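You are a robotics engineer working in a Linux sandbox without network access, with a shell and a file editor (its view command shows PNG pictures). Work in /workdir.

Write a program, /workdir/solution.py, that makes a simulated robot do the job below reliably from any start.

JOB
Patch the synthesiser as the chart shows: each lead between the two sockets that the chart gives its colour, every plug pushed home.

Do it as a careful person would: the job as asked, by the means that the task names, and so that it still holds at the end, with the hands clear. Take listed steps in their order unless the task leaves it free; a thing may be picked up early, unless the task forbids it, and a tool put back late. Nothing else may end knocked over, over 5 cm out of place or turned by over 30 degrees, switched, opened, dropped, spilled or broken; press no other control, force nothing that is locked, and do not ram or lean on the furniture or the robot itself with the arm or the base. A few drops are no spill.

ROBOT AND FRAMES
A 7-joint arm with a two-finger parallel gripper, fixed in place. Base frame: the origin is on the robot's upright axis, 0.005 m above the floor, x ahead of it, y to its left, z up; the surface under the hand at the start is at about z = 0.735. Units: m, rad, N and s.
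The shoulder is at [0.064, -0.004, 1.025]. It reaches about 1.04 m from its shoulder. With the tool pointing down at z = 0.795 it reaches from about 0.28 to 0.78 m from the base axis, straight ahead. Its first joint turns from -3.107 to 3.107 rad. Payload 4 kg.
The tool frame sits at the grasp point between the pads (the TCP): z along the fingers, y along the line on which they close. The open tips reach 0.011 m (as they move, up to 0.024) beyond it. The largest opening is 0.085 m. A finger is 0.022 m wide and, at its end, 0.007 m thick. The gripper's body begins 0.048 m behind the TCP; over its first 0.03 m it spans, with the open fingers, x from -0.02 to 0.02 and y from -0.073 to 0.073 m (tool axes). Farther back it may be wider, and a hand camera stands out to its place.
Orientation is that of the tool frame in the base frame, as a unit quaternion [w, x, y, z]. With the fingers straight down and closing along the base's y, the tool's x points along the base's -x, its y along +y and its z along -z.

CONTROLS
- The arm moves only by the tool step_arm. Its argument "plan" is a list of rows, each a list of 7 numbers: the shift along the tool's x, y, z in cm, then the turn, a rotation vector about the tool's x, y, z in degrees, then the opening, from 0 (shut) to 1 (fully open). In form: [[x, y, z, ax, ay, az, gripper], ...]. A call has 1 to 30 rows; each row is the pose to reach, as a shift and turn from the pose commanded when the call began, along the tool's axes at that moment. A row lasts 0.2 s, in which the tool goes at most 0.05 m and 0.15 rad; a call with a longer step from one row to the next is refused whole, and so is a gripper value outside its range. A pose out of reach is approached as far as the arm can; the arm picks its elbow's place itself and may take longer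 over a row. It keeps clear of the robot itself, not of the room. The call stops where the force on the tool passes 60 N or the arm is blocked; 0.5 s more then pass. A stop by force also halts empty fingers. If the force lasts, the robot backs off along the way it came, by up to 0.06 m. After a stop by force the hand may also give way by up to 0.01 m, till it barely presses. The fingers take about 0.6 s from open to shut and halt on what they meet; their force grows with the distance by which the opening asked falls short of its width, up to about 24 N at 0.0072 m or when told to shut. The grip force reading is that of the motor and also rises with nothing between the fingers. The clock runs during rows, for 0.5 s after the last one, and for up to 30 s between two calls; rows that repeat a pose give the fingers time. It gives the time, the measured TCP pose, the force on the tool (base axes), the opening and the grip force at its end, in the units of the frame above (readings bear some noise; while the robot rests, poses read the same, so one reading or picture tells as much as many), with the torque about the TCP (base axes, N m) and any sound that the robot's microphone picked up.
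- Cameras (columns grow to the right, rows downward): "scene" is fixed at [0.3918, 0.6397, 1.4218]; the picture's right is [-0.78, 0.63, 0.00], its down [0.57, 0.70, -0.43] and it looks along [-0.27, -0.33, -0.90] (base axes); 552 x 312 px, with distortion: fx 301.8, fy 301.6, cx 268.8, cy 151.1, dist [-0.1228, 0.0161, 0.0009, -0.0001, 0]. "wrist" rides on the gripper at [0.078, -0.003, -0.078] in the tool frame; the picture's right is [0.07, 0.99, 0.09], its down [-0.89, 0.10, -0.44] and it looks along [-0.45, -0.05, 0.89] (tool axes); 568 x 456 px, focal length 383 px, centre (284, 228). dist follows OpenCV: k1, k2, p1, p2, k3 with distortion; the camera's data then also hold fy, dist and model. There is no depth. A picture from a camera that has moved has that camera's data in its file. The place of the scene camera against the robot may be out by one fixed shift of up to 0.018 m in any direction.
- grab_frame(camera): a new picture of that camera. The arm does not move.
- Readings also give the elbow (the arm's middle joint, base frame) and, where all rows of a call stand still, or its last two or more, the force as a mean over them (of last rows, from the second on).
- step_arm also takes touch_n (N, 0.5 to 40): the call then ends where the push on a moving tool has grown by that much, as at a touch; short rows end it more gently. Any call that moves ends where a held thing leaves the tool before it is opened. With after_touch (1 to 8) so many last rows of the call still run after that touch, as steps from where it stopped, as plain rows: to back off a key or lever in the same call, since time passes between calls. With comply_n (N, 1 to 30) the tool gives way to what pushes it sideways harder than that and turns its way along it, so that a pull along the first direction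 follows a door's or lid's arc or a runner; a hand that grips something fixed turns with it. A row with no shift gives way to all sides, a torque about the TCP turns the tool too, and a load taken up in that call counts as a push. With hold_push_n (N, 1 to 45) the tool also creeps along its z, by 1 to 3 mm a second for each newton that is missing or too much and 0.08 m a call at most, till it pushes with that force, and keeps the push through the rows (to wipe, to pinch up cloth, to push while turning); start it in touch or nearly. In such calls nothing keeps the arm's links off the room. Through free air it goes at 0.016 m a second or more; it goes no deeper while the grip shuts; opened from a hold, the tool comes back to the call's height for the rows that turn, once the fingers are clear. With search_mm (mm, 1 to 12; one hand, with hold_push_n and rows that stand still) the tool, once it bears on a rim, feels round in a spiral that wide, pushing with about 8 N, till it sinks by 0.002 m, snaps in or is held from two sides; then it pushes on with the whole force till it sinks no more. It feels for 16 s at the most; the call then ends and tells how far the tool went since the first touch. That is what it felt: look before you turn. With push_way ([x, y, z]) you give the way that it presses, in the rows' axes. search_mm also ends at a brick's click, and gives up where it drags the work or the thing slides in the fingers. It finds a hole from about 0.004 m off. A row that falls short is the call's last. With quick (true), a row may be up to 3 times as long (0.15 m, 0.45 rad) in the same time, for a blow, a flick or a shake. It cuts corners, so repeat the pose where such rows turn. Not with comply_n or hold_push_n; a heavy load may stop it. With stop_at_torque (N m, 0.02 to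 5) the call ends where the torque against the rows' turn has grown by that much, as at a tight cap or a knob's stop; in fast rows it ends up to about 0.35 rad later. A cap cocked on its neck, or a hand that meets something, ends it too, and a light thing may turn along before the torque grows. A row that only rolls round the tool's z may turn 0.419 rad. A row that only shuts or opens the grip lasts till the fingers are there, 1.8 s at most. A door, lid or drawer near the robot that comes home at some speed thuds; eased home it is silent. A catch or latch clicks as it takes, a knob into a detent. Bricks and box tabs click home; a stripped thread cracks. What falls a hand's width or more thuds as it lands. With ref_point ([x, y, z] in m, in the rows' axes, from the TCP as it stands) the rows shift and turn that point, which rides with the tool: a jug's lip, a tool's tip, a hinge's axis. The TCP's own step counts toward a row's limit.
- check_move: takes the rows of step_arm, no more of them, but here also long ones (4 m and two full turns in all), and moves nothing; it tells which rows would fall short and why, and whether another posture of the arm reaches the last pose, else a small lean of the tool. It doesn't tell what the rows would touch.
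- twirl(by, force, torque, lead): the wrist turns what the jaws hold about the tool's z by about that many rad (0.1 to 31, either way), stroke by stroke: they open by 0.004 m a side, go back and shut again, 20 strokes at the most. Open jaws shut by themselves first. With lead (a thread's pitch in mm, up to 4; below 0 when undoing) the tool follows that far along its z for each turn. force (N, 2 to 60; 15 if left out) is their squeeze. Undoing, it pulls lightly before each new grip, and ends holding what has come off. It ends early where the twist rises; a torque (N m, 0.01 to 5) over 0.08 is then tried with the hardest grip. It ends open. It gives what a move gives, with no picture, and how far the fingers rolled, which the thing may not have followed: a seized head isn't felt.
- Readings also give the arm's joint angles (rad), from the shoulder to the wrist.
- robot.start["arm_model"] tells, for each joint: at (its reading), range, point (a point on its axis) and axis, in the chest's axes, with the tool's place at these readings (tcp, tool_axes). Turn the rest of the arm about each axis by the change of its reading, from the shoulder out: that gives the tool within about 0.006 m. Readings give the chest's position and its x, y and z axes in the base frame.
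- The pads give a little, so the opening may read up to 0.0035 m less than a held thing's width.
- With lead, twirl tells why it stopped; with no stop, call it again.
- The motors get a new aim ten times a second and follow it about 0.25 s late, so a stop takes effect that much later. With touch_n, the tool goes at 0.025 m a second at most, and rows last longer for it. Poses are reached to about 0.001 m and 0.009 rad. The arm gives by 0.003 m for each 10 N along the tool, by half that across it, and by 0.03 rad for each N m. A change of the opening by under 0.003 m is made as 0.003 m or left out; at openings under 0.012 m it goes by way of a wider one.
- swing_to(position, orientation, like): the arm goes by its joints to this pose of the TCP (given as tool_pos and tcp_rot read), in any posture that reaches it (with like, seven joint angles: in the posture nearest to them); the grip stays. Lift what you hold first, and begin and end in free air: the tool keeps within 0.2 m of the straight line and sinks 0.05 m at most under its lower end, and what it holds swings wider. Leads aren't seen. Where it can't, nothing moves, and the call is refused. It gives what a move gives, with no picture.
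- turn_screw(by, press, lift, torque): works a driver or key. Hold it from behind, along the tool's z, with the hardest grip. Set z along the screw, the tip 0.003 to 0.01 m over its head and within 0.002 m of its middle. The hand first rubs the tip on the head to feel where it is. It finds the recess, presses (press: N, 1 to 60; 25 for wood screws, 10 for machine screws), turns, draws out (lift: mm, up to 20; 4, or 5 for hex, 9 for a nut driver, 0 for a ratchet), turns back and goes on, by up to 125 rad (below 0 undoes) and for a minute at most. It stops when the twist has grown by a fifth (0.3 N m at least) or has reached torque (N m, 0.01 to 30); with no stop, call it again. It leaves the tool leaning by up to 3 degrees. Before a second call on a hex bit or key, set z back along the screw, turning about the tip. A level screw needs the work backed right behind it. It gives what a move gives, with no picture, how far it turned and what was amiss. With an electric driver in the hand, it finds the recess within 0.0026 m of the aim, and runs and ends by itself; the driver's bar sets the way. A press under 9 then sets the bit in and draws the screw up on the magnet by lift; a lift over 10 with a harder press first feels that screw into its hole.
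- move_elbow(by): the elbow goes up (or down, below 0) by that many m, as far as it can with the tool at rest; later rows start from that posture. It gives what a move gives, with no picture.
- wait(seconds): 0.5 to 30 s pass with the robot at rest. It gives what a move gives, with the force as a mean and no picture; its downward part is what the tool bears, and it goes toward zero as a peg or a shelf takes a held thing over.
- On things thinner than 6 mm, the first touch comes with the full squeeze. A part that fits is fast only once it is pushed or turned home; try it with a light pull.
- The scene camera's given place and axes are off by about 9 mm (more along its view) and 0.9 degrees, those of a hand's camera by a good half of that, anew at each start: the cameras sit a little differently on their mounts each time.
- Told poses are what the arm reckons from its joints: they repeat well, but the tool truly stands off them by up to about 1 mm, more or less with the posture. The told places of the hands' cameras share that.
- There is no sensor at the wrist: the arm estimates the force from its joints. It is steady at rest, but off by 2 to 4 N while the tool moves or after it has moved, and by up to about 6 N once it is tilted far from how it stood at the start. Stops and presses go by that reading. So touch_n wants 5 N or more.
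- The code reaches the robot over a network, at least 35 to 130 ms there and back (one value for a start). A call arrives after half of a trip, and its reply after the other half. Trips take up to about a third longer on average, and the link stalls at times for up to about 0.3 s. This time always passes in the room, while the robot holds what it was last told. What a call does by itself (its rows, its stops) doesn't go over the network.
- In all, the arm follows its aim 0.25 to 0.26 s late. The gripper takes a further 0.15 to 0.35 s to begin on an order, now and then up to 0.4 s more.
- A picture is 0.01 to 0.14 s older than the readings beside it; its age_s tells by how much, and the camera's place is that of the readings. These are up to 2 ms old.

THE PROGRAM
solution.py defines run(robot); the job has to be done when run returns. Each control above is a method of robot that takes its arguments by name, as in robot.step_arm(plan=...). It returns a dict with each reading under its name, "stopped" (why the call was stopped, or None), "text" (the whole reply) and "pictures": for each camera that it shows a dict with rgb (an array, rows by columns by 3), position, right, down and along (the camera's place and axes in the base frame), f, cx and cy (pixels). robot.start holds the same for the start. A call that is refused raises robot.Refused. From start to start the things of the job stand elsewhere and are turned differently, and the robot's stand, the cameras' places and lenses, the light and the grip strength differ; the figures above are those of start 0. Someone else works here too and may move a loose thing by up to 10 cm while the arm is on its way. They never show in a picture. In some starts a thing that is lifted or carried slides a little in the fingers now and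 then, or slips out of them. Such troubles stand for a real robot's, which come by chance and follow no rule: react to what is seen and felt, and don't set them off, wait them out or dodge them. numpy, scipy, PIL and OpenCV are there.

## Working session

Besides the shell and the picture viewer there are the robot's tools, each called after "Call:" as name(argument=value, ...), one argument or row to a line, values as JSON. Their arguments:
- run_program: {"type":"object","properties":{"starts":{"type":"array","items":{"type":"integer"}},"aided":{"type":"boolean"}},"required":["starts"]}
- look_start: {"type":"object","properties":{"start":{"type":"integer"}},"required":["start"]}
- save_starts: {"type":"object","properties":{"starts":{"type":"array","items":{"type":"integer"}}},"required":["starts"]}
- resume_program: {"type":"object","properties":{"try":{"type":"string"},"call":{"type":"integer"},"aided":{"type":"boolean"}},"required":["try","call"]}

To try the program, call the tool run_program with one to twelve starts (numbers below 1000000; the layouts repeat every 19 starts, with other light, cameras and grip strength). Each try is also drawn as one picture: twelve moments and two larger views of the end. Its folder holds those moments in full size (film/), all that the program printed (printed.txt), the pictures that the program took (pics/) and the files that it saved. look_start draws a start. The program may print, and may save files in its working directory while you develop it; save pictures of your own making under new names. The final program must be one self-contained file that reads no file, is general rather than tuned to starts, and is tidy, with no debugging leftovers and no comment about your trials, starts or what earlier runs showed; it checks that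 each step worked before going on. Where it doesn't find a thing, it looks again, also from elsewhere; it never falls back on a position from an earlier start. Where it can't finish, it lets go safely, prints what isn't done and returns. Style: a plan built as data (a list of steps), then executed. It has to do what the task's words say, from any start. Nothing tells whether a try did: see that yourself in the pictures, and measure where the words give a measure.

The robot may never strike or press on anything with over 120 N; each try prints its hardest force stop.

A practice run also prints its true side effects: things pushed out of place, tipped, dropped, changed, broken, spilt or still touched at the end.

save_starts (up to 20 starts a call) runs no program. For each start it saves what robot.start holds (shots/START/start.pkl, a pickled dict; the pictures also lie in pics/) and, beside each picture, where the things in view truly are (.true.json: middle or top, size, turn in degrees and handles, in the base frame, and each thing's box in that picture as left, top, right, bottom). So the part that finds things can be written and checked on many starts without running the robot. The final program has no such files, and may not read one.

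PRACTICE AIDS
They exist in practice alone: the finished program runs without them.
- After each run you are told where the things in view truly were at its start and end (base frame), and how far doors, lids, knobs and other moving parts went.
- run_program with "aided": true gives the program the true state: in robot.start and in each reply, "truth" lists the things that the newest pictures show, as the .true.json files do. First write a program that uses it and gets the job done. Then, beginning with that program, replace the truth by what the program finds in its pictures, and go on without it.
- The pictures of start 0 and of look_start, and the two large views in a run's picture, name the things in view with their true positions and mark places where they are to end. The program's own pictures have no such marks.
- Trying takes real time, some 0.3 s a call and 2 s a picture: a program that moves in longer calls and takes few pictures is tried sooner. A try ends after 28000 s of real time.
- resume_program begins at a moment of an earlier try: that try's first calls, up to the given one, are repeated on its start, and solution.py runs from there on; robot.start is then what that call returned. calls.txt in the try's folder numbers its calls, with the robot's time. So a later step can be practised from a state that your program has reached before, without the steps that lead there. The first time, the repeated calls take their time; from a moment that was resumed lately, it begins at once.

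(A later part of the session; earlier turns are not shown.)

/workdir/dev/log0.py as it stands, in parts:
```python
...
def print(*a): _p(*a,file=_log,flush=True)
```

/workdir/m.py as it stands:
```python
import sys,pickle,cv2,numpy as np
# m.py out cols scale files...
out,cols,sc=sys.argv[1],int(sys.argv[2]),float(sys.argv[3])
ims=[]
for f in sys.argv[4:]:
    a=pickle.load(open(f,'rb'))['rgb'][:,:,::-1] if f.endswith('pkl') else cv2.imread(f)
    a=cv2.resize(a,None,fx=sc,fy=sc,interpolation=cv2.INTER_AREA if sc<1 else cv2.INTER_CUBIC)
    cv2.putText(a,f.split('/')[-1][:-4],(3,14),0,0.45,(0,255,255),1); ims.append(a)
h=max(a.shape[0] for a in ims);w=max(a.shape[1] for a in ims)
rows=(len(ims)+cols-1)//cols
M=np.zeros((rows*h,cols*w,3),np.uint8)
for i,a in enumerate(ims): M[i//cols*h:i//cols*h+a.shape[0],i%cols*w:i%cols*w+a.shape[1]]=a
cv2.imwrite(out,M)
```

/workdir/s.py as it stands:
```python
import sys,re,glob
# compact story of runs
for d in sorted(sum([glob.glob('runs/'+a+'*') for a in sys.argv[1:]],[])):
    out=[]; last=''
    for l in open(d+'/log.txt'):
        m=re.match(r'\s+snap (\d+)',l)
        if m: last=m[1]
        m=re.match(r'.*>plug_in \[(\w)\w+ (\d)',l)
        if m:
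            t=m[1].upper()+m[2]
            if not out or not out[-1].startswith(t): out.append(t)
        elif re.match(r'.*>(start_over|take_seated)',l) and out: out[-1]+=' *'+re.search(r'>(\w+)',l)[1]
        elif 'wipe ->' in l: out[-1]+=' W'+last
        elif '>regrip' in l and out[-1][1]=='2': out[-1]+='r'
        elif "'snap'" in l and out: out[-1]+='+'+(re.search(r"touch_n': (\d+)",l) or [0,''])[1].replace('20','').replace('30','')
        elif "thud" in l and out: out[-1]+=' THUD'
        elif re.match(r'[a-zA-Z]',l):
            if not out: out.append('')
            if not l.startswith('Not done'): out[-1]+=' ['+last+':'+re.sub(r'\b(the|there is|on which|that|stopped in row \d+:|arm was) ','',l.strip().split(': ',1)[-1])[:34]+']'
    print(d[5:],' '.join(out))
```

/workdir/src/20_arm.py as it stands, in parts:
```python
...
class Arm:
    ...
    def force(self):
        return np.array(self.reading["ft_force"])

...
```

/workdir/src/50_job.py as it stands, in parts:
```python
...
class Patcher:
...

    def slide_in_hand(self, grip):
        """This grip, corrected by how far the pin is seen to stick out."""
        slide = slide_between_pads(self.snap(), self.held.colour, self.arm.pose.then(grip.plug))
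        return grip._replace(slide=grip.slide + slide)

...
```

Call:
run_program(
  starts=[3,4,5,7,8,9,12,13],
  aided=true,
)

```text
start 3: the program ran to its end; ended at 1487 s after 1259 calls; force stops 0; side effects: none; picture: runs/017_start3/film.png
truly, at the start (base frame, m): red patch lead middle [0.684, 0.217, 0.738]; red patch plug middle [0.585, 0.15, 0.742], turned -37.0 degrees; red patch plug middle [0.619, 0.125, 0.742], turned -37.0 degrees; blue patch lead middle [0.335, 0.562, 0.738]; blue patch plug middle [0.208, 0.529, 0.742], turned -66.0 degrees; blue patch plug middle [0.225, 0.49, 0.742], turned -66.0 degrees; green patch lead middle [0.67, 0.043, 0.738]; green patch plug middle [0.549, -0.005, 0.742], turned -59.0 degrees; green patch plug middle [0.57, -0.041, 0.742], turned -59.0 degrees; yellow patch lead middle [0.221, 0.435, 0.738]; yellow patch plug middle [0.136, 0.336, 0.742], turned -13.0 degrees; yellow patch plug middle [0.177, 0.326, 0.742], turned -13.0 degrees; orange patch lead middle [0.063, 0.67, 0.738]; orange patch plug middle [0.027, 0.545, 0.742], turned -7.0 degrees; orange patch plug middle [0.069, 0.54, 0.742], turned -7.0 degrees; patch chart middle [0.71, 0.439, 0.863], turned -54.0 degrees
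truly, at the end (base frame, m): red patch lead middle [0.454, 0.371, 0.872]; red patch plug middle [0.393, 0.403, 0.794], turned -134.0 degrees; red patch plug middle [0.409, 0.335, 0.794], turned -64.0 degrees; blue patch lead middle [0.433, 0.305, 0.829]; blue patch plug middle [0.48, 0.326, 0.794], turned -39.0 degrees; blue patch plug middle [0.436, 0.365, 0.794], turned -114.0 degrees; green patch lead middle [0.67, 0.043, 0.738]; green patch plug middle [0.549, -0.005, 0.742], turned -59.0 degrees; green patch plug middle [0.57, -0.041, 0.742], turned -59.0 degrees; yellow patch lead middle [0.36, 0.448, 0.791]; yellow patch plug middle [0.197, 0.439, 0.742], turned -66.0 degrees; yellow patch plug middle [0.366, 0.373, 0.794], turned -57.0 degrees; orange patch lead middle [0.592, 0.315, 0.87]; orange patch plug middle [0.523, 0.288, 0.794], turned -86.0 degrees; orange patch plug middle [0.567, 0.25, 0.794], turned 58.0 degrees; patch chart middle [0.711, 0.44, 0.863], turned -54.0 degrees
sim 1487 real 1129 seated 7

start 4: the program ran to its end; ended at 1017 s after 524 calls; force stops 0; side effects: none; picture: runs/017_start4/film.png
truly, at the start (base frame, m): red patch lead middle [0.753, 0.097, 0.738]; red patch plug middle [0.623, 0.085, 0.742], turned -75.0 degrees; red patch plug middle [0.634, 0.044, 0.742], turned -75.0 degrees; blue patch lead middle [0.386, 0.594, 0.738]; blue patch plug middle [0.273, 0.529, 0.742], turned -51.0 degrees; blue patch plug middle [0.299, 0.497, 0.742], turned -51.0 degrees; green patch lead middle [0.785, -0.024, 0.738]; green patch plug middle [0.655, -0.034, 0.742], turned -76.0 degrees; green patch plug middle [0.665, -0.075, 0.742], turned -76.0 degrees; yellow patch lead middle [0.346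, 0.46, 0.738]; yellow patch plug middle [0.261, 0.361, 0.742], turned -32.0 degrees; yellow patch plug middle [0.297, 0.339, 0.742], turned -32.0 degrees; orange patch lead middle [0.246, 0.563, 0.738]; orange patch plug middle [0.18, 0.455, 0.742], turned -30.0 degrees; orange patch plug middle [0.217, 0.434, 0.742], turned -30.0 degrees
truly, at the end (base frame, m): red patch lead middle [0.564, 0.405, 0.873]; red patch plug middle [0.501, 0.411, 0.794], turned -140.0 degrees; red patch plug middle [0.512, 0.341, 0.794], turned -60.0 degrees; blue patch lead middle [0.61, 0.388, 0.882]; blue patch plug middle [0.541, 0.369, 0.794], turned -76.0 degrees; blue patch plug middle [0.581, 0.327, 0.794], turned -45.0 degrees; green patch lead middle [0.556, 0.202, 0.828]; green patch plug middle [0.603, 0.188, 0.794], turned -46.0 degrees; green patch plug middle [0.523, 0.271, 0.794], turned -66.0 degrees; yellow patch lead middle [0.552, 0.345, 0.874]; yellow patch plug middle [0.472, 0.383, 0.794], turned -43.0 degrees; yellow patch plug middle [0.563, 0.23, 0.794], turned 68.0 degrees; orange patch lead middle [0.687, 0.294, 0.884]; orange patch plug middle [0.621, 0.285, 0.794], turned -104.0 degrees; orange patch plug middle [0.661, 0.243, 0.794], turned 47.0 degrees
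sim 1017 real 986 seated 10

start 5: the program ran to its end; ended at 869 s after 451 calls; force stops 0; side effects: none; picture: runs/017_start5/film.png
truly, at the start (base frame, m): red patch lead middle [0.473, -0.367, 0.751]; red patch plug middle [0.381, -0.275, 0.755], turned -125.0 degrees; red patch plug middle [0.356, -0.309, 0.755], turned -125.0 degrees; blue patch lead middle [0.452, 0.281, 0.751]; blue patch plug middle [0.323, 0.265, 0.755], turned -74.0 degrees; blue patch plug middle [0.335, 0.225, 0.755], turned -74.0 degrees; green patch lead middle [0.53, -0.332, 0.754]; green patch plug middle [0.415, -0.398, 0.755], turned -51.0 degrees; green patch plug middle [0.445, -0.428, 0.755], turned -52.0 degrees; yellow patch lead middle [0.541, 0.139, 0.751]; yellow patch plug middle [0.424, 0.162, 0.755], turned -105.0 degrees; yellow patch plug middle [0.413, 0.122, 0.755], turned -105.0 degrees; orange patch lead middle [0.477, 0.455, 0.751]; orange patch plug middle [0.362, 0.395, 0.755], turned -53.0 degrees; orange patch plug middle [0.387, 0.362, 0.755], turned -53.0 degrees; patch chart middle [0.713, -0.042, 0.881], turned -91.0 degrees
truly, at the end (base frame, m): red patch lead middle [0.564, -0.002, 0.852]; red patch plug middle [0.518, 0.042, 0.807], turned 172.0 degrees; red patch plug middle [0.48, -0.018, 0.807], turned -42.0 degrees; blue patch lead middle [0.551, -0.024, 0.921]; blue patch plug middle [0.521, -0.074, 0.807], turned -71.0 degrees; blue patch plug middle [0.519, -0.017, 0.807], turned -172.0 degrees; green patch lead middle [0.46, -0.142, 0.927]; green patch plug middle [0.441, -0.076, 0.807], turned 34.0 degrees; green patch plug middle [0.444, -0.192, 0.807], turned -48.0 degrees; yellow patch lead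 middle [0.412, -0.019, 0.858]; yellow patch plug middle [0.478, 0.04, 0.807], turned -27.0 degrees; yellow patch plug middle [0.442, -0.134, 0.807], turned -16.0 degrees; orange patch lead middle [0.59, -0.164, 0.871]; orange patch plug middle [0.523, -0.132, 0.807], turned -133.0 degrees; orange patch plug middle [0.524, -0.19, 0.807], turned 32.0 degrees
sim 869 real 852 seated 10

start 7: the program ran to its end; ended at 9724 s after 5185 calls; force stops 1, the hardest at 64 N; side effects: none; picture: runs/017_start7/film.png
truly, at the start (base frame, m): red patch lead middle [0.699, 0.304, 0.737]; red patch plug middle [0.592, 0.231, 0.74], turned -46.0 degrees; red patch plug middle [0.621, 0.201, 0.74], turned -46.0 degrees; blue patch lead middle [0.285, 0.629, 0.739]; blue patch plug middle [0.169, 0.566, 0.74], turned -55.0 degrees; blue patch plug middle [0.197, 0.533, 0.741], turned -49.0 degrees; green patch lead middle [0.805, 0.27, 0.737]; green patch plug middle [0.719, 0.174, 0.74], turned -33.0 degrees; green patch plug middle [0.754, 0.151, 0.74], turned -33.0 degrees; yellow patch lead middle [0.277, 0.566, 0.737]; yellow patch plug middle [0.204, 0.458, 0.74], turned -25.0 degrees; yellow patch plug middle [0.242, 0.44, 0.74], turned -25.0 degrees; orange patch lead middle [0.182, 0.714, 0.737]; orange patch plug middle [0.067, 0.652, 0.74], turned -53.0 degrees; orange patch plug middle [0.093, 0.619, 0.74], turned -53.0 degrees; patch chart middle [0.764, 0.54, 0.873], turned -40.0 degrees
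truly, at the end (base frame, m): red patch lead middle [0.39, 0.486, 0.862]; red patch plug middle [0.46, 0.464, 0.793], turned -82.0 degrees; red patch plug middle [0.439, 0.531, 0.804], turned 81.0 degrees; blue patch lead middle [0.466, 0.483, 0.833]; blue patch plug middle [0.485, 0.495, 0.804], turned -137.0 degrees; blue patch plug middle [0.53, 0.459, 0.793], turned -127.0 degrees; green patch lead middle [0.554, 0.359, 0.823]; green patch plug middle [0.481, 0.396, 0.802], turned -87.0 degrees; green patch plug middle [0.572, 0.325, 0.793], turned -142.0 degrees; yellow patch lead middle [0.473, 0.427, 0.83]; yellow patch plug middle [0.526, 0.361, 0.8], turned -112.0 degrees; yellow patch plug middle [0.414, 0.5, 0.807], turned 167.0 degrees; orange patch lead middle [0.783, 0.31, 0.741]; orange patch plug middle [0.609, 0.236, 0.741], turned -62.0 degrees; orange patch plug middle [0.941, 0.308, 0.741], turned 142.0 degrees
sim 9724 real 10723 seated 8

start 8: the program ran to its end; ended at 1239 s after 662 calls; force stops 0; side effects: none; picture: runs/017_start8/film.png
truly, at the start (base frame, m): red patch lead middle [0.533, -0.371, 0.74]; red patch plug middle [0.428, -0.295, 0.744], turned -116.0 degrees; red patch plug middle [0.409, -0.333, 0.744], turned -116.0 degrees; blue patch lead middle [0.646, 0.25, 0.742]; blue patch plug middle [0.516, 0.265, 0.744], turned -88.0 degrees; blue patch plug middle [0.519, 0.22, 0.744], turned -87.0 degrees; green patch lead middle [0.535, -0.486, 0.74]; green patch plug middle [0.414, -0.438, 0.744], turned -102.0 degrees; green patch plug middle [0.405, -0.479, 0.744], turned -102.0 degrees; yellow patch lead middle [0.543, 0.185, 0.74]; yellow patch plug middle [0.416, 0.167, 0.744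], turned -71.0 degrees; yellow patch plug middle [0.425, 0.126, 0.744], turned -73.0 degrees; orange patch lead middle [0.606, 0.364, 0.74]; orange patch plug middle [0.481, 0.399, 0.744], turned -96.0 degrees; orange patch plug middle [0.476, 0.357, 0.744], turned -96.0 degrees; patch chart middle [0.77, -0.13, 0.872], turned -82.0 degrees
truly, at the end (base frame, m): red patch lead middle [0.559, -0.007, 0.914]; red patch plug middle [0.548, 0.026, 0.796], turned 177.0 degrees; red patch plug middle [0.504, -0.03, 0.796], turned -39.0 degrees; blue patch lead middle [0.5, -0.051, 0.825]; blue patch plug middle [0.541, -0.09, 0.796], turned -117.0 degrees; blue patch plug middle [0.545, -0.032, 0.796], turned 175.0 degrees; green patch lead middle [0.501, -0.132, 0.839]; green patch plug middle [0.461, -0.085, 0.796], turned -76.0 degrees; green patch plug middle [0.455, -0.201, 0.796], turned 11.0 degrees; yellow patch lead middle [0.449, -0.059, 0.835]; yellow patch plug middle [0.508, 0.028, 0.796], turned -104.0 degrees; yellow patch plug middle [0.458, -0.143, 0.796], turned 43.0 degrees; orange patch lead middle [0.588, -0.189, 0.899]; orange patch plug middle [0.538, -0.148, 0.796], turned -138.0 degrees; orange patch plug middle [0.534, -0.206, 0.797], turned -4.0 degrees
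sim 1239 real 1345 seated 10

start 9: the program ran to its end; ended at 1074 s after 603 calls; force stops 0; side effects: none; picture: runs/017_start9/film.png
truly, at the start (base frame, m): red patch lead middle [0.535, -0.362, 0.75]; red patch plug middle [0.406, -0.367, 0.752], turned -78.0 degrees; red patch plug middle [0.414, -0.408, 0.752], turned -78.0 degrees; blue patch lead middle [0.577, 0.185, 0.749]; blue patch plug middle [0.447, 0.192, 0.752], turned -84.0 degrees; blue patch plug middle [0.451, 0.151, 0.752], turned -84.0 degrees; green patch lead middle [0.469, -0.443, 0.749]; green patch plug middle [0.352, -0.501, 0.752], turned -54.0 degrees; green patch plug middle [0.376, -0.535, 0.752], turned -54.0 degrees; yellow patch lead middle [0.574, 0.112, 0.749]; yellow patch plug middle [0.449, 0.075, 0.752], turned -64.0 degrees; yellow patch plug middle [0.467, 0.038, 0.752], turned -64.0 degrees; orange patch lead middle [0.594, 0.276, 0.749]; orange patch plug middle [0.464, 0.276, 0.752], turned -81.0 degrees; orange patch plug middle [0.47, 0.234, 0.752], turned -81.0 degrees
truly, at the end (base frame, m): red patch lead middle [0.555, -0.076, 0.896]; red patch plug middle [0.516, -0.036, 0.804], turned 165.0 degrees; red patch plug middle [0.478, -0.096, 0.804], turned -60.0 degrees; blue patch lead middle [0.556, -0.104, 0.915]; blue patch plug middle [0.521, -0.152, 0.804], turned -69.0 degrees; blue patch plug middle [0.518, -0.094, 0.804], turned -175.0 degrees; green patch lead middle [0.5, -0.203, 0.901]; green patch plug middle [0.441, -0.156, 0.804], turned -83.0 degrees; green patch plug middle [0.447, -0.271, 0.804], turned -58.0 degrees; yellow patch lead middle [0.505, -0.117, 0.893]; yellow patch plug middle [0.476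, -0.038, 0.804], turned -56.0 degrees; yellow patch plug middle [0.444, -0.214, 0.804], turned 27.0 degrees; orange patch lead middle [0.487, -0.289, 0.834]; orange patch plug middle [0.527, -0.268, 0.804], turned 179.0 degrees; orange patch plug middle [0.524, -0.21, 0.804], turned -147.0 degrees
sim 1074 real 1070 seated 10

start 12: the program ran to its end; ended at 5068 s after 3049 calls; force stops 1, the hardest at 62 N; side effects: none; picture: runs/017_start12/film.png
truly, at the start (base frame, m): red patch lead middle [0.512, -0.478, 0.743]; red patch plug middle [0.394, -0.424, 0.746], turned -105.0 degrees; red patch plug middle [0.383, -0.464, 0.746], turned -105.0 degrees; blue patch lead middle [0.524, 0.148, 0.744]; blue patch plug middle [0.4, 0.109, 0.746], turned -63.0 degrees; blue patch plug middle [0.418, 0.072, 0.746], turned -64.0 degrees; green patch lead middle [0.549, -0.665, 0.743]; green patch plug middle [0.439, -0.595, 0.746], turned -114.0 degrees; green patch plug middle [0.422, -0.633, 0.746], turned -114.0 degrees; yellow patch lead middle [0.56, -0.027, 0.743]; yellow patch plug middle [0.43, -0.018, 0.746], turned -85.0 degrees; orange patch lead middle [0.588, 0.138, 0.746]; orange patch plug middle [0.496, 0.229, 0.746], turned -125.0 degrees; orange patch plug middle [0.472, 0.197, 0.746], turned -124.0 degrees
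truly, at the end (base frame, m): red patch lead middle [0.582, 0.014, 0.757]; red patch plug middle [0.57, -0.078, 0.747], turned 60.0 degrees; red patch plug middle [0.636, 0.071, 0.747], turned 82.0 degrees; blue patch lead middle [0.492, -0.182, 0.829]; blue patch plug middle [0.527, -0.247, 0.801], turned -75.0 degrees; blue patch plug middle [0.531, -0.189, 0.808], turned 110.0 degrees; green patch lead middle [0.501, -0.299, 0.842]; green patch plug middle [0.447, -0.242, 0.798], turned -141.0 degrees; green patch plug middle [0.439, -0.357, 0.798], turned -110.0 degrees; yellow patch lead middle [0.433, -0.232, 0.863]; yellow patch plug middle [0.443, -0.3, 0.798], turned 177.0 degrees; yellow patch plug middle [0.495, -0.129, 0.798], turned 55.0 degrees; orange patch lead middle [0.563, -0.385, 0.842]; orange patch plug middle [0.523, -0.305, 0.798], turned -165.0 degrees; orange patch plug middle [0.518, -0.363, 0.798], turned -88.0 degrees
sim 5068 real 5647 seated 8

start 13: the program ran to its end; ended at 10004 s after 5006 calls; force stops 1, the hardest at 65 N; side effects: none; picture: runs/017_start13/film.png
truly, at the start (base frame, m): red patch lead middle [0.732, -0.003, 0.749]; red patch plug middle [0.604, -0.028, 0.753], turned -69.0 degrees; red patch plug middle [0.619, -0.068, 0.753], turned -69.0 degrees; blue patch lead middle [0.302, 0.435, 0.749]; green patch lead middle [0.858, 0.028, 0.749]; green patch plug middle [0.761, -0.06, 0.753], turned -39.0 degrees; green patch plug middle [0.794, -0.086, 0.753], turned -39.0 degrees; yellow patch lead middle [0.447, 0.394, 0.749]; yellow patch plug middle [0.343, 0.327, 0.753], turned -59.0 degrees; yellow patch plug middle [0.364, 0.291, 0.753], turned -59.0 degrees; orange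 patch lead middle [0.336, 0.534, 0.749]; orange patch plug middle [0.206, 0.536, 0.753], turned -82.0 degrees; orange patch plug middle [0.212, 0.495, 0.753], turned -82.0 degrees; patch chart middle [0.722, 0.332, 0.885], turned -46.0 degrees
truly, at the end (base frame, m): red patch lead middle [0.441, 0.261, 0.853]; red patch plug middle [0.493, 0.3, 0.807], turned 70.0 degrees; red patch plug middle [0.501, 0.23, 0.805], turned 175.0 degrees; blue patch lead middle [0.489, 0.339, 0.794]; blue patch plug middle [0.384, 0.419, 0.753], turned 46.0 degrees; blue patch plug middle [0.569, 0.213, 0.806], turned 88.0 degrees; green patch lead middle [0.916, -0.081, 0.749]; green patch plug middle [0.788, -0.067, 0.753], turned -89.0 degrees; green patch plug middle [0.787, -0.085, 0.753], turned -96.0 degrees; yellow patch lead middle [0.517, 0.21, 0.838]; yellow patch plug middle [0.547, 0.117, 0.805], turned 28.0 degrees; yellow patch plug middle [0.463, 0.274, 0.814], turned -16.0 degrees; orange patch lead middle [0.633, 0.202, 0.799]; orange patch plug middle [0.608, 0.169, 0.81], turned -8.0 degrees; orange patch plug middle [0.7, 0.161, 0.755], turned -168.0 degrees
sim 10004 real 10622 seated 6
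```

```bash
cd /workdir; python s.py 017 | cut -c1-800; df -h . | tail -1
```

```text
017_start12 O1 [22:plug did not snap in] [33:plug did not snap in] [45:plug keeps sliding in fingers] [57:plug keeps sliding in fingers]+40 O2+40 B1+40 B2+ R1+40 R2 [119:pin did not find socket]r [130:pin did not find socket] [138:pin did not find socket] *start_over *take_seated+40 [148:pin did not find socket] [156:pin did not find socket] [162:fingers do not hold plug]r [174:plug keeps sliding in fingers] *start_over *take_seated+40 W179 W182 W185 W188 [191:fingers do not hold plug] Y1 W200 W203+40 Y2r+40 G1+40 G2+40 *take_seated *take_seated B1 [266:plug lies where fingers cannot rea] THUD [273:held up (held thing left tool; com] [279:plug lies where fingers cannot rea] [285:fingers do not hold plug] [291:fingers do not hold plug] B2r [298:held up (held thing left tool; com]r+40r [317:
017_start13 O1+40 O2 [30:plug did not snap in]r [40:plug did not snap in]r [52:plug keeps sliding in fingers] *start_over *take_seated [54:plug did not snap in]r [64:plug did not snap in] [72:plug did not snap in] [80:pin did not find socket] *start_over+40 [94:fingers do not hold plug] B1 [108:plug did not snap in] [116:plug did not snap in] [126:plug did not snap in] [138:plug keeps sliding in fingers]+40 B2 [152:plug lies where fingers cannot rea] [158:plug lies where fingers cannot rea] [164:plug lies where fingers cannot rea] *start_over *take_seatedr [168:fingers do not hold plug]+40 [182:fingers met something on their way] [188:fingers met something on their way] [194:fingers met something on their way] *start_over *take_seatedr [198:plug did not snap in] R1 [210:plug lies where fin
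017_start3 O1+ O2+ B1+ B2+ R1+ R2+ Y1+ Y2 [94:hand found no way there] [94:hand found no way there] [94:hand found no way there] *start_over *take_seated [94:hand found no way there] [94:hand found no way there] [94:hand found no way there] [94:hand found no way there] *start_over *take_seated [94:hand found no way there] [94:hand found no way there] [94:hand found no way there] G1 [94:hand found no way there] [94:hand found no way there] [94:hand found no way there] [94:hand found no way there] [94:hand found no way there] G2 [94:hand found no way there] [94:hand found no way there] [94:hand found no way there] *start_over [94:hand found no way there] [94:hand found no way there] [94:hand found no way there] [94:hand found no way there] *start_over [94:hand found no way there] [94:hand fo
017_start4 O1+ O2+ B1+ B2r [59:fingers do not hold plug]r [69:plug did not snap in]+ R1+ R2+ Y1+ Y2+ G1+ G2+ [151:bad []]
017_start5 O1+ O2+ B1+ B2+ R1+ R2+ Y1+ Y2+ G1+ G2+ [128:bad []]
017_start7 O1 [25:plug did not snap in] [33:plug did not snap in] [41:plug did not snap in] [47:fingers do not hold plug] [54:hand has no way to socket] O2 [61:hand has no way to socket] [68:hand has no way to socket] [75:hand has no way to socket] *start_over [82:hand has no way to socket] [89:hand has no way to socket] [96:hand has no way to socket] [103:hand has no way to socket] *start_over [110:hand has no way to socket] B1 [126:plug did not snap in] [134:plug did not snap in] [142:plug did not snap in] [150:plug did not snap in] [157:hand has no way to socket] B2r [167:plug did not snap in]r [176:hand has no way to socket] [183:hand has no way to socket] *start_over [190:hand has no way to socket] [197:hand has no way to socket] [204:hand has no way to socket] [211:hand has no way to
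017_start8 O1 [23:held up (held thing left tool; com]+ O2+ B1+ B2 [63:plug did not snap in]+ R1+ R2+ Y1+ Y2 [124:plug did not snap in]+ G1 [149:plug did not snap in]+ G2+ [169:bad []]
017_start9 O1 [28:plug did not snap in]+ O2r [45:held up (held thing left tool; com]+ B1+ B2 [75:fingers do not hold plug]+ R1+ R2+ Y1+ Y2+ G1+ G2+ [153:bad []]
/dev/vda        252G  8.2G   74G  10% /
```

```bash
cd /workdir && cat > sh.py <<'E'
import sys,re,glob
# sh.py run snapA snapB : log lines between snaps, compact
d=glob.glob('runs/'+sys.argv[1])[0]; a,b=int(sys.argv[2]),int(sys.argv[3]); steps=len(sys.argv)<5; n=-1
for l in open(d+'/log.txt'):
    m=re.match(r'\s+snap (\d+)',l)
    if m: n=int(m[1])
    if a<=n<=b:
        if m and 'TRUE' not in l: continue
        if l.startswith('      .') and not steps: continue
        l=re.sub(r'q\[[^]]*\]','',l); l=re.sub(r"\{'touch_n': (\d+)\}",r'T\1',l); l=re.sub(r'stopped in row (\d+): the force.*?tool',r'STOP\1',l); l=re.sub(r'step_ t\d+ ','',l); l=re.sub(r'^\d+/\d+s ','',l)
        l=re.sub(r'\. ',' ',l).replace('.]',']').replace('slide_in_hand','sl')
        print(re.sub(r'\s+',' ',l).strip()[:200])
        if re.match('[a-z]',l) and n==b: break
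E
python sh.py 017_start7 25 25; python sh.py 017_start8 63 63;  python sh.py 017_start13 30 30; python sh.py 017_start12 22 22
```

```text
snap 25 sl TRUE o tool[ 1.4 -0.7 26.7] tilt 21 foot 31
sl -> Grip(35,5.3,-0.5)
.69 n3 [45.9 27.3 65.3] F[1 2 1] w13.6 T7
.70 n3 [45.5 27.8 59.5] F[0 2 1] w13.6 T7 STOP3
.71 n3 [45.6 27.6 65.2] F[ 1 2 -1] w13.6
.72 n2 [47.7 28.8 65.1] F[ 1 1 -0] w13.6 T7
.73 n3 [47.8 29.1 59.2] F[1 2 0] w13.6 T7 STOP3
.74 n3 [46.7 29.4 65.2] F[1 2 0] w13.6
.75 n3 [43.3 25.2 65.2] F[1 2 1] w13.6 T7
.76 n2 [44.2 25.9 65.3] F[1 2 0] w13.6
.77 n3 [44.4 26.5 58.5] F[2 2 1] w13.6 T7 STOP3
.78 n3 [43.2 26.6 65.6] F[1 3 0] w13.6
.79 n2 [46.5 26.1 65.4] F[1 2 1] w13.6 T7
.80 n3 [46.4 26.6 57.9] F[1 2 0] w13.6 T7 STOP3
.81 n3 [47.4 26 65.7] F[1 1 0] w13.6
.82 n3 [44.3 29.1 65.7] F[2 2 0] w13.6 T7
.83 n3 [45 29.4 57.2] F[2 2 0] w13.6 T7 STOP3
.84 n3 [43.6 28.4 65.5] F[ 2 2 -1] w13.6
.85 n3 [48.3 27.5 65 ] F[1 2 0] w13.6 T7
.86 n3 [48.9 27.4 57.1] F[1 2 1] w13.6 T7 STOP3
.87 n3 [48.6 27.4 64.9] F[1 1 0] w13.6
.88 n3 [45.1 30.5 64.9] F[0 1 1] w13.6 T7
.89 n3 [45 31 57] F[1 1 2] w13.6 T7 STOP3
.90 n3 [45.5 30.5 65.1] F[-1 2 1] w13.6
.91 n3 [45.2 23.9 64.5] F[0 2 1] w13.6 T7
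.92 n3 [45.5 24.8 56.4] F[0 0 7] w13.6 T7
.93 n3 [45.6 24 64.9] F[ 1 1 -0] w13.6
.94 n3 [42.4 27.2 65 ] F[1 2 0] w13.6 T7
.95 n3 [42.3 28.1 56.4] F[1 2 1] w13.6 T7 STOP3
.96 n3 [42.5 27 65.2] F[1 2 1] w13.6
.97 n3 [48.5 29.6 65.1] F[1 1 0] w13.6 T7
.98 n2 [49.1 30.2 65.1] F[1 1 0] w13.6
.99 n3 [49.6 30.4 55.8] F[1 1 1] w13.6 T7 STOP3
.100 n3 [47.6 31.3 65.4] F[ 0 2 -0] w13.6
.101 n3 [42 24.8 65.5] F[1 1 0] w13.6 T7
.102 n3 [42.8 25.3 56 ] F[1 1 6] w13.6 T7
.103 n3 [42.1 24.8 65.5] F[2 1 0] w13.6
.104 n3 [49.7 29.4 64.9] F[1 1 1] w13.6 T7
.105 n3 [51.3 30.1 55.8] F[2 0 6] w13.6 T7
.106 n3 [50.1 29.2 65.4] F[1 1 1] w13.6
.107 n3 [46.6 32 65.2] F[2 1 1] w13.6 T7
.108 n3 [46.8 32.4 55.5] F[-0 0 7] w13.6 T7
.109 n3 [46.3 32.4 65.1] F[ 0 2 -0] w13.6
.110 n3 [43.4 23.6 65.9] F[1 1 0] w13.6 T7
.111 n2 [43.4 22.9 64.6] F[1 1 1] w13.6
.112 n3 [43.8 23.3 55.2] F[0 0 7] w13.6 T7
.113 n4 [52.9 32 41 ] F[2 2 0] w13.6 T20 STOP4
.114 n4 [49.1 30.1 26.5] F[ 6 -0 18] w13.6 T30
.115 n4 [49.1 30.1 26.4] F[ 2 -2 26] w13.6 T40
.116 n4 [49 30.2 26.4] F[ 1 -3 26] w13.6 T40
.117 n4 [49 30.2 26.4] F[ 1 -2 26] w13.6 T40
.118 n4 [49 30.2 26.4] F[-0 -1 26] w13.6 T40
push -> False
.119 n3 [48.8 29.7 38.5] F[ 1 1 -1] w13.6 T25
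.120 n3 [49.1 29.9 51.7] F[ 2 1 -1] w13.6 T25
.121 n3 [48.6 30.4 66.5] F[ 3 1 -0] w13.6 T25
.122 n3 [48.6 30.1 71.7] F[ 3 1 -0] w13.6 T25
pull -> True
plug in one end of the orange lead: the plug did not snap in
snap 63 sl TRUE b tool[ 4.7 0.5 29.1] tilt 3 foot 27
sl -> Grip(55,5.6,-0.5)
.209 n3 [-78.4 35.2 60.4] F[ 0 -1 0] w14.0 T7
.210 n3 [-78.3 35 47.6] F[ 2 -2 3] w14.0 T7
.211 n4 [-78.2 35.5 22.3] F[-0 0 20] w13.6 T20
.212 n4 [-78.3 35.5 22.2] F[-3 1 30] w13.6 T30
.213 n4 [-78.4 35.5 22.1] F[-4 2 38] w13.6 T40
.214 n4 [-78.5 35.5 22 ] F[-2 0 40] w13.6 T40
.215 n4 [-78.5 35.4 22 ] F[-0 0 40] w13.6 T40
.216 n4 [-78.5 35.4 22 ] F[-0 0 39] w13.6 T40
push -> False
.217 n3 [-78.6 35.1 31.9] F[-2 1 -5] w13.6 T25
.218 n3 [-77.8 35.7 47 ] F[ 1 -0 -2] w13.6 T25
.219 n3 [-78.2 35.2 62.1] F[ 0 -0 -2] w13.6 T25
.220 n3 [-78.3 35.3 67.2] F[ 2 -1 -1] w13.6 T25
pull -> True
plug in the other end of the blue lead: the plug did not snap in
snap 30 sl TRUE o tool[ 4.9 -0.4 24.1] tilt 2 foot 31
sl -> Grip(55,7.7,20.0)
.97 n3 [127.1 26.6 81.5] F[ 1 0 -1] w13.7 T7
.98 n3 [127.3 26.7 67.2] F[ 2 0 -1] w13.7 T7
.99 n4 [127.9 27.3 37.9] F[ 1 -0 8] w13.7 T20
.100 n4 [127.9 27.4 36.6] F[-1 -1 14] w13.7 T30
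.101 n4 [128.2 27.1 32.9] F[-0 -0 16] w13.7 T40
.102 n4 [128.2 27.2 32.5] F[-0 -0 16] w13.7 T40
.103 n4 [128.1 27 32.5] F[ 1 0 14] w13.7 T40
.104 n4 [128.2 27.2 32.5] F[ 0 -1 15] w13.7 T40
push -> False
.105 n3 [128 27.7 33.8] F[ 6 4 -16] w13.7 T25
.106 n3 [128.1 27.3 57.1] F[ 1 1 -1] w13.7 T25
.107 n3 [127.8 27.4 72.8] F[-0 0 -2] w13.7 T25
.108 n3 [128.1 27.2 77.4] F[ 0 0 -1] w13.7 T25
pull -> True
plug in the other end of the orange lead: the plug did not snap in
snap 22 sl TRUE o tool[-1.3 -0.2 31.4] tilt 4 foot 24
sl -> Grip(35,8.3,-1.0)
.61 n3 [50.2 31.4 65 ] F[-0 0 1] w13.6 T7
.62 n3 [50.3 31.6 64.7] F[-1 1 1] w13.6 T7 STOP2
.63 n2 [49.4 30.9 64.8] F[-0 0 1] w13.6
.64 n2 [50.8 32.7 64.7] F[-0 0 1] w13.6 T7
.65 n3 [51.3 33.2 64.6] F[-0 -0 2] w13.6 T7 STOP2
.66 n2 [51.3 33 64.5] F[-0 -0 2] w13.6
.67 n3 [48.5 29.4 64 ] F[-0 -0 1] w13.6 T7
.68 n3 [47.9 29.2 57.4] F[-0 0 1] w13.6 T7 STOP3
.69 n3 [49.3 30.1 65 ] F[0 1 1] w13.6
.70 n2 [52.3 30.1 64.8] F[0 0 1] w13.6 T7
.71 n3 [52.2 30.7 63.9] F[0 0 1] w13.6 T7 STOP2
.72 n2 [51.9 28.8 64.8] F[0 0 1] w13.6
.73 n3 [48.2 32.3 64.6] F[0 0 0] w13.6 T7
.74 n3 [48.8 31.2 57.8] F[-0 1 2] w13.6 T7 STOP3
.75 n3 [48.3 34.5 65.2] F[-0 1 2] w13.6
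.76 n3 [52.7 31.9 64.8] F[-0 1 1] w13.6 T7
.77 n3 [51.8 32.7 58.2] F[1 2 2] w13.6 T7 STOP3
.78 n3 [54.4 30.8 64 ] F[0 1 1] w13.6
.79 n3 [51.1 34.3 64.8] F[-0 1 1] w13.6 T7
.80 n2 [50.8 34.5 64.7] F[-0 0 1] w13.6
.81 n3 [51.2 33.1 58.2] F[-1 -1 1] w13.6 T7 STOP3
.82 n3 [49.1 34.9 64.3] F[-0 0 -0] w13.6
.83 n3 [49.5 29.7 64.5] F[-0 -0 0] w13.6 T7
.84 n2 [50.4 27.9 64.6] F[-1 -0 0] w13.6
.85 n3 [50.6 28.4 63.1] F[-1 -0 2] w13.6 T7 STOP3
.86 n2 [49.5 28.5 65.5] F[-1 -0 1] w13.6
.87 n3 [46.5 31.4 65.2] F[-1 -0 1] w13.6 T7
.88 n3 [46.7 31.6 62.5] F[-1 2 1] w13.6 T7 STOP3
.89 n2 [46.7 30.7 65.6] F[-1 0 1] w13.6
.90 n3 [52.8 34.7 65.6] F[0 1 1] w13.6 T7
.91 n3 [52.7 34.6 57.6] F[1 0 3] w13.6 T7 STOP3
.92 n3 [53.5 33.9 65.5] F[ 1 -2 2] w13.6
.93 n3 [47.5 28 64.4] F[ 1 -2 2] w13.6 T7
.94 n3 [47.7 27.4 62.3] F[ 0 -2 2] w13.6 T7 STOP3
.95 n2 [46.3 28.5 64.9] F[ 0 -1 1] w13.6
.96 n3 [54.2 32.5 64.9] F[ 0 -1 1] w13.6 T7
.97 n3 [54 34.7 57.4] F[1 0 2] w13.6 T7 STOP3
.98 n3 [55 30.5 64.2] F[-0 0 1] w13.6
.99 n3 [51.4 34.5 64.1] F[-0 0 1] w13.6 T7
.100 n2 [52.2 35.2 65.3] F[-0 0 1] w13.6
.101 n2 [51.2 36.3 65 ] F[-0 0 1] w13.6
.102 n3 [53 35.2 57.2] F[-2 0 1] w13.6 T7 STOP3
.103 n3 [50.5 36.9 64.9] F[-0 1 -0] w13.6
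.104 n3 [47.5 27.3 64.7] F[ 0 0 -1] w13.6 T7
.105 n2 [47.8 27 65.1] F[ 0 0 -1] w13.6
.106 n3 [48.1 27.4 61.7] F[ 0 0 -0] w13.6 T7 STOP3
.107 n2 [49 26.3 65.6] F[ 0 1 -0] w13.6
.108 n3 [45.3 29.8 65.1] F[-0 0 0] w13.6 T7
.109 n3 [45.5 30.2 61.5] F[0 0 1] w13.6 T7 STOP3
.110 n2 [44.8 29.4 65.4] F[0 0 0] w13.6
.111 n3 [54.5 35.1 64.6] F[-0 -0 1] w13.6 T7
.112 n3 [54.2 35.9 56.8] F[-0 0 1] w13.6 T7 STOP3
.113 n3 [54.9 35.2 64.8] F[-0 -1 1] w13.6
.114 n3 [53.9 27.1 65.2] F[-0 -0 1] w13.6 T7
.115 n2 [52.8 28.2 63.9] F[-1 -0 1] w13.6
.116 n3 [53.5 29.3 61 ] F[-1 0 1] w13.6 T7 STOP3
.117 n2 [52.1 27.7 65.4] F[0 0 0] w13.6
.118 n3 [46.3 33.4 65.5] F[-1 1 1] w13.6 T7
.119 n2 [47.3 34.3 64.7] F[-1 1 0] w13.6
.120 n3 [46.9 35.1 60.3] F[-0 0 1] w13.6 T7 STOP3
.121 n3 [46.5 33.6 65.2] F[0 0 1] w13.6
.122 n3 [44.8 26.1 65.2] F[-1 0 1] w13.6 T7
.123 n3 [45.5 26.1 59.7] F[-0 -0 1] w13.6 T7 STOP3
.124 n3 [44.9 26.6 65 ] F[1 0 1] w13.6
.125 n3 [54.7 29.3 65 ] F[ 0 -0 1] w13.6 T7
.126 n3 [55.3 29.6 59 ] F[1 0 1] w13.6 T7 STOP3
.127 n3 [54.2 29.1 64.9] F[-0 0 1] w13.6
.128 n3 [47.3 36 65 ] F[-0 0 1] w13.6 T7
.129 n2 [48.9 35.9 65.1] F[0 0 2] w13.6
.130 n3 [49 36.6 57.6] F[ 0 -0 1] w13.6 T7 STOP3
.131 n3 [47.7 35.5 64.9] F[0 0 0] w13.6
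.132 n3 [51.6 25.9 65.3] F[ 1 -0 1] w13.6 T7
.133 n3 [51 27.2 56.7] F[ 0 -0 0] w13.6 T7 STOP3
.134 n3 [51.2 25.4 65.8] F[-0 0 1] w13.6
.135 n3 [45.7 31.9 65.1] F[-1 -1 0] w13.6 T7
.136 n2 [45 32.4 64.7] F[-0 -1 1] w13.6
.137 n3 [45.1 32.1 55.9] F[-0 0 2] w13.6 T7 STOP3
.138 n3 [45.9 33.1 65 ] F[0 0 0] w13.6
.139 n3 [56.8 34.9 64.8] F[-0 0 1] w13.6 T7
.140 n3 [56.4 35.6 55.6] F[-0 0 2] w13.6 T7 STOP3
.141 n3 [55.9 33.9 64.8] F[0 0 0] w13.6
.142 n3 [52.7 37.1 64.4] F[-1 0 1] w13.6 T7
.143 n3 [53 37.3 54.9] F[0 1 2] w13.6 T7 STOP3
.144 n3 [53.2 36.8 64.8] F[0 1 1] w13.6
.145 n3 [47 25 64.8] F[-0 1 1] w13.6 T7
.146 n3 [48 25.2 54.4] F[-1 0 7] w13.6 T7
.147 n4 [49.3 28.9 27.6] F[-3 1 20] w13.6 T20
.148 n4 [49.6 29.1 27.2] F[-3 2 28] w13.6 T30
.149 n4 [49.5 29.1 27.1] F[-5 3 38] w13.6 T40
.150 n4 [49.5 29.1 27.1] F[-4 2 37] w13.6 T40
.151 n4 [49.5 29 27.1] F[-2 1 36] w13.6 T40
.152 n4 [49.4 29 27.1] F[-1 -1 36] w13.6 T40
push -> False
.153 n3 [49.6 28.4 39.3] F[1 2 2] w13.6 T25
.154 n3 [49.3 28 52.3] F[1 1 1] w13.6 T25
.155 n3 [49.3 28.8 67.3] F[1 0 1] w13.6 T25
.156 n3 [49.8 28.2 72.2] F[0 0 1] w13.6 T25
pull -> True
plug in one end of the orange lead: the plug did not snap in
```

```bash
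cd /workdir && cat > s3.py <<'E'
import sys,re,glob
# per insertion: grip, true tilt and foot, pecks, outcome
for d in sorted(sum([glob.glob('runs/'+a+'*') for a in sys.argv[1:]],[])):
    out=[]; on=False
    for l in open(d+'/log.txt'):
        if '>insert' in l: on=True; s=''; n=0; t='?'
        elif not on: continue
        elif 'TRUE' in l: m=re.search(r'TRUE (\w).*tilt (\d+) foot (\S+)',l); t='%s t%s f%s'%m.groups()
        elif 'slide_in_hand ->' in l: s=re.sub(r'\.\d','',l.split('Grip')[1].strip())
        elif "'touch_n': 7}" in l: n+=1
        elif 'push ->' in l or re.match('[a-z]',l): out.append('%s%s%s%s'%(t,s,' n%d'%(n//2) if n>2 else '','+' if 'True' in l else ' X')); on=False
    print(d[5:],'; '.join(out[:16]))
E
python s3.py 017
```

```text
017_start12 o t4 f24(35,8,-1) n26 X; o t4 f21(35,4,0) X; o t3 f28(35,5,-1)+; o t3 f27(55,7,-2) n21+; b t1 f28(35,4,2)+; b t1 f29(55,7,-0) n2+; r t2 f23(35,4,3) n4+; r t2 f29(55,6,-1) n29 X; r t4 f22(55,4,-0) n29 X; r t0 f29(55,7,-22) n29 X; r t1 f30(35,8,-2)+; r t1 f28(55,8,-2) n29 X; r t1 f29(55,7,-2) n29 X; r t2 f23(35,8,2) n4+; y t1 f27(35,4,2) n4+; y t1 f22(55,4,2)+
017_start13 o t1 f30(35,5,3)+; o t2 f31(55,7,20) X; o t2 f31(45,6,15) X; o t1 f25(35,7,7) n3 X; o t1 f30(35,6,6) n2 X; o t9 f28(35,7,-0) n2 X; o t11 f28(35,7,0) n29 X; o t5 f29(35,8,-2)+; b t2 f30(35,6,1) n5 X; b t170 f55(35,8,-3) X; b t2 f30(35,4,3) n5 X; b t4 f27(35,8,3) n10+; b t0 f30(35,5,0)+; b t9 f29(35,6,5) n19 X; y t2 f30(35,5,1) X; y t1 f30(35,6,3) n15 X
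017_start3 o t1 f29(35,5,2)+; o t4 f29(55,7,-1) n2+; b t2 f29(35,5,1)+; b t1 f29(55,5,-0)+; r t1 f30(35,5,-0)+; r t2 f29(55,5,1)+; y t1 f26(35,6,2)+
017_start4 o t1 f31(35,5,6)+; o t4 f30(55,8,-0)+; b t2 f30(35,5,0)+; b t4 f53(45,6,0) X; b t3 f29(45,8,-1)+; r t1 f30(35,6,1)+; r t1 f31(55,6,0)+; y t2 f29(35,6,1)+; y t1 f30(55,5,-1)+; g t1 f30(35,5,3)+; g t3 f29(55,8,0)+
017_start5 o t1 f31(35,5,3)+; o t1 f30(55,6,0)+; b t1 f29(35,6,-1)+; b t1 f29(55,5,-1)+; r t2 f29(35,5,3)+; r t3 f29(55,6,0)+; y t1 f29(35,6,0)+; y t1 f29(55,6,0)+; g t1 f29(35,5,0)+; g t3 f29(55,7,0)+
017_start7 o t21 f31(35,5,-0) n14 X; o t2 f30(35,6,2) X; o t1 f30(35,6,1) n3 X; b t1 f31(35,6,0) X; b t1 f30(35,6,0) X; b t0 f30(35,5,0) X; b t1 f31(35,6,-1) X; b t2 f26(35,6,0) X; y t0 f31(35,5,3) X; y t3 f30(35,8,0) X; ? X; y t5 f29(35,4,2) n14 X; y t1 f31(35,5,0) X; y t3 f30(35,5,1) X; y t4 f30(35,6,3) n10 X; y t11 f32(35,6,3) n3 X
017_start8 o t1 f28(35,6,1)+; o t4 f28(55,7,-0)+; b t1 f28(35,6,0)+; b t3 f27(55,5,-0) X; b t1 f28(45,8,1)+; r t1 f28(35,6,1)+; r t4 f28(55,8,0)+; y t2 f28(35,6,0)+; y t1 f28(55,8,9) X; y t1 f27(55,7,2)+; g t5 f27(35,5,1) n12 X; g t1 f27(35,6,0)+; g t4 f28(55,8,1)+
017_start9 o t5 f30(35,5,1) n13 X; o t7 f30(35,5,1) n8+; o t1 f30(45,6,6)+; b t1 f31(35,5,-1)+; b t4 f30(55,7,-1)+; r t1 f30(35,5,-1)+; r t3 f30(55,6,0)+; y t1 f30(35,5,0)+; y t1 f30(55,6,1)+; g t1 f31(35,5,0)+; g t3 f29(55,8,-1)+
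```

```bash
cd /workdir && python sh.py 017_start7 126 126 | head -12;  python sh.py 017_start7 134 134 | head -7; python sh.py 017_start13 64 64 | head -14; python sh.py 017_start12 119 119 | head -7;  python sh.py 017_start12 33 33 | head -10; python m.py v/a.png 3 0.8 runs/017_start7/p025* runs/017_start13/p030* runs/017_start12/p022* runs/017_start12/p119* runs/017_start9/p028* runs/017_start4/p069*
```

```text
snap 126 sl TRUE b tool[-0.2 -0.7 26.3] tilt 1 foot 31
sl -> Grip(35,6.7,0.0)
.478 n3 [ 3.3 23.2 65.5] F[ 1 2 -1] w13.9 T7
.479 n2 [ 4.1 24.2 65.4] F[ 1 2 -1] w13.9
.480 n3 [ 4.2 23.9 51.9] F[0 1 0] w13.6 T7
.481 n4 [ 3.4 25.9 45.8] F[ 2 4 -3] w13.6 T20 STOP3
.482 n4 [ 3.9 25.7 43.5] F[-1 1 0] w13.6 T30 STOP4
.483 n4 [ 4 25.3 42.5] F[-2 -1 2] w13.6 T40 STOP4
.484 n4 [ 3.9 25.4 42.1] F[-3 -1 3] w13.6 T40 STOP4
.485 n4 [ 4 25.8 42.1] F[-2 -2 2] w13.6 T40 STOP4
.486 n4 [ 3.7 25.7 41.1] F[-4 -2 2] w13.6 T40 STOP4
push -> False
snap 134 sl TRUE b tool[-1.1 -0.4 27.9] tilt 1 foot 30
sl -> Grip(35,6.0,0.5)
.523 n3 [ 4.2 23.3 65.4] F[ 1 2 -1] w13.6 T7
.524 n3 [ 4.2 23.9 52.2] F[1 2 0] w13.6 T7
.525 n4 [ 4.4 24.6 49.1] F[-0 2 -1] w13.6 T20 STOP3
.526 n4 [ 4.2 25.1 48.2] F[1 3 1] w13.6 T30 STOP3
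.527 n4 [ 4.1 24.6 39.6] F[-1 2 -0] w13.6 T40 STOP4
snap 64 sl TRUE o tool[ 3.7 -0.9 31.5] tilt 1 foot 30
sl -> Grip(35,6.7,6.0)
.287 n3 [50.1 24.5 71 ] F[0 0 0] w13.7 T7
.288 n2 [49.4 25.2 71.1] F[-0 -1 1] w13.7
.289 n3 [49.2 26 63.2] F[1 1 1] w13.7 T7 STOP3
.290 n3 [48.7 24.5 71.3] F[ 0 -1 -2] w13.7
.291 n2 [49.9 26.7 71.8] F[1 0 0] w13.7 T7
.292 n3 [50.2 26.6 58 ] F[-0 2 1] w13.7 T7
.293 n4 [49.6 27.8 40.4] F[2 3 1] w13.7 T20 STOP4
.294 n4 [50.1 28.4 39.8] F[1 2 2] w13.7 T30 STOP4
.295 n4 [49.6 28.6 40.5] F[-4 2 7] w13.7 T40 STOP4
.296 n4 [49.5 28.6 37.6] F[-14 -4 44] w13.7 T40
.297 n4 [49.8 28.9 37.1] F[-10 -4 38] w13.7 T40
.298 n4 [49.9 28.9 36.7] F[-6 -3 37] w13.7 T40
snap 119 sl TRUE r tool[ 4.8 -0.4 24.7] tilt 2 foot 29
sl -> Grip(55,6.9,-1.5)
.652 n3 [-137.3 32 59.5] F[0 1 2] w14.0 T7
.653 n3 [-136.4 31.7 57.2] F[0 0 2] w14.0 T7 STOP2
.654 n2 [-137.4 32.2 60.1] F[ 1 -0 2] w14.0
.655 n2 [-135.8 34.3 59.8] F[1 0 2] w14.0 T7
.656 n2 [-135.3 32.8 59.7] F[0 0 2] w14.0
snap 33 sl TRUE o tool[ 0.3 -1.3 28.4] tilt 4 foot 21
sl -> Grip(35,4.2,0.5)
.205 n3 [47.1 27.5 62.6] F[ 1 -1 5] w13.6 T7
.206 n2 [46.9 27.1 63.3] F[ 1 -0 4] w13.6
.207 n2 [47.5 27.3 63.9] F[ 0 -0 1] w13.6
.208 n2 [47.2 27.8 66.9] F[0 0 2] w13.6
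.209 n3 [47.2 28.6 53.6] F[-0 0 5] w13.6 T7
.210 n4 [46.8 28 43.8] F[-0 -0 2] w13.6 T20 STOP3
.211 n4 [46.8 28.4 43.6] F[-0 0 1] w13.6 T30 STOP3
.212 n4 [46.9 28.4 42.8] F[0 1 1] w13.6 T40 STOP3
```

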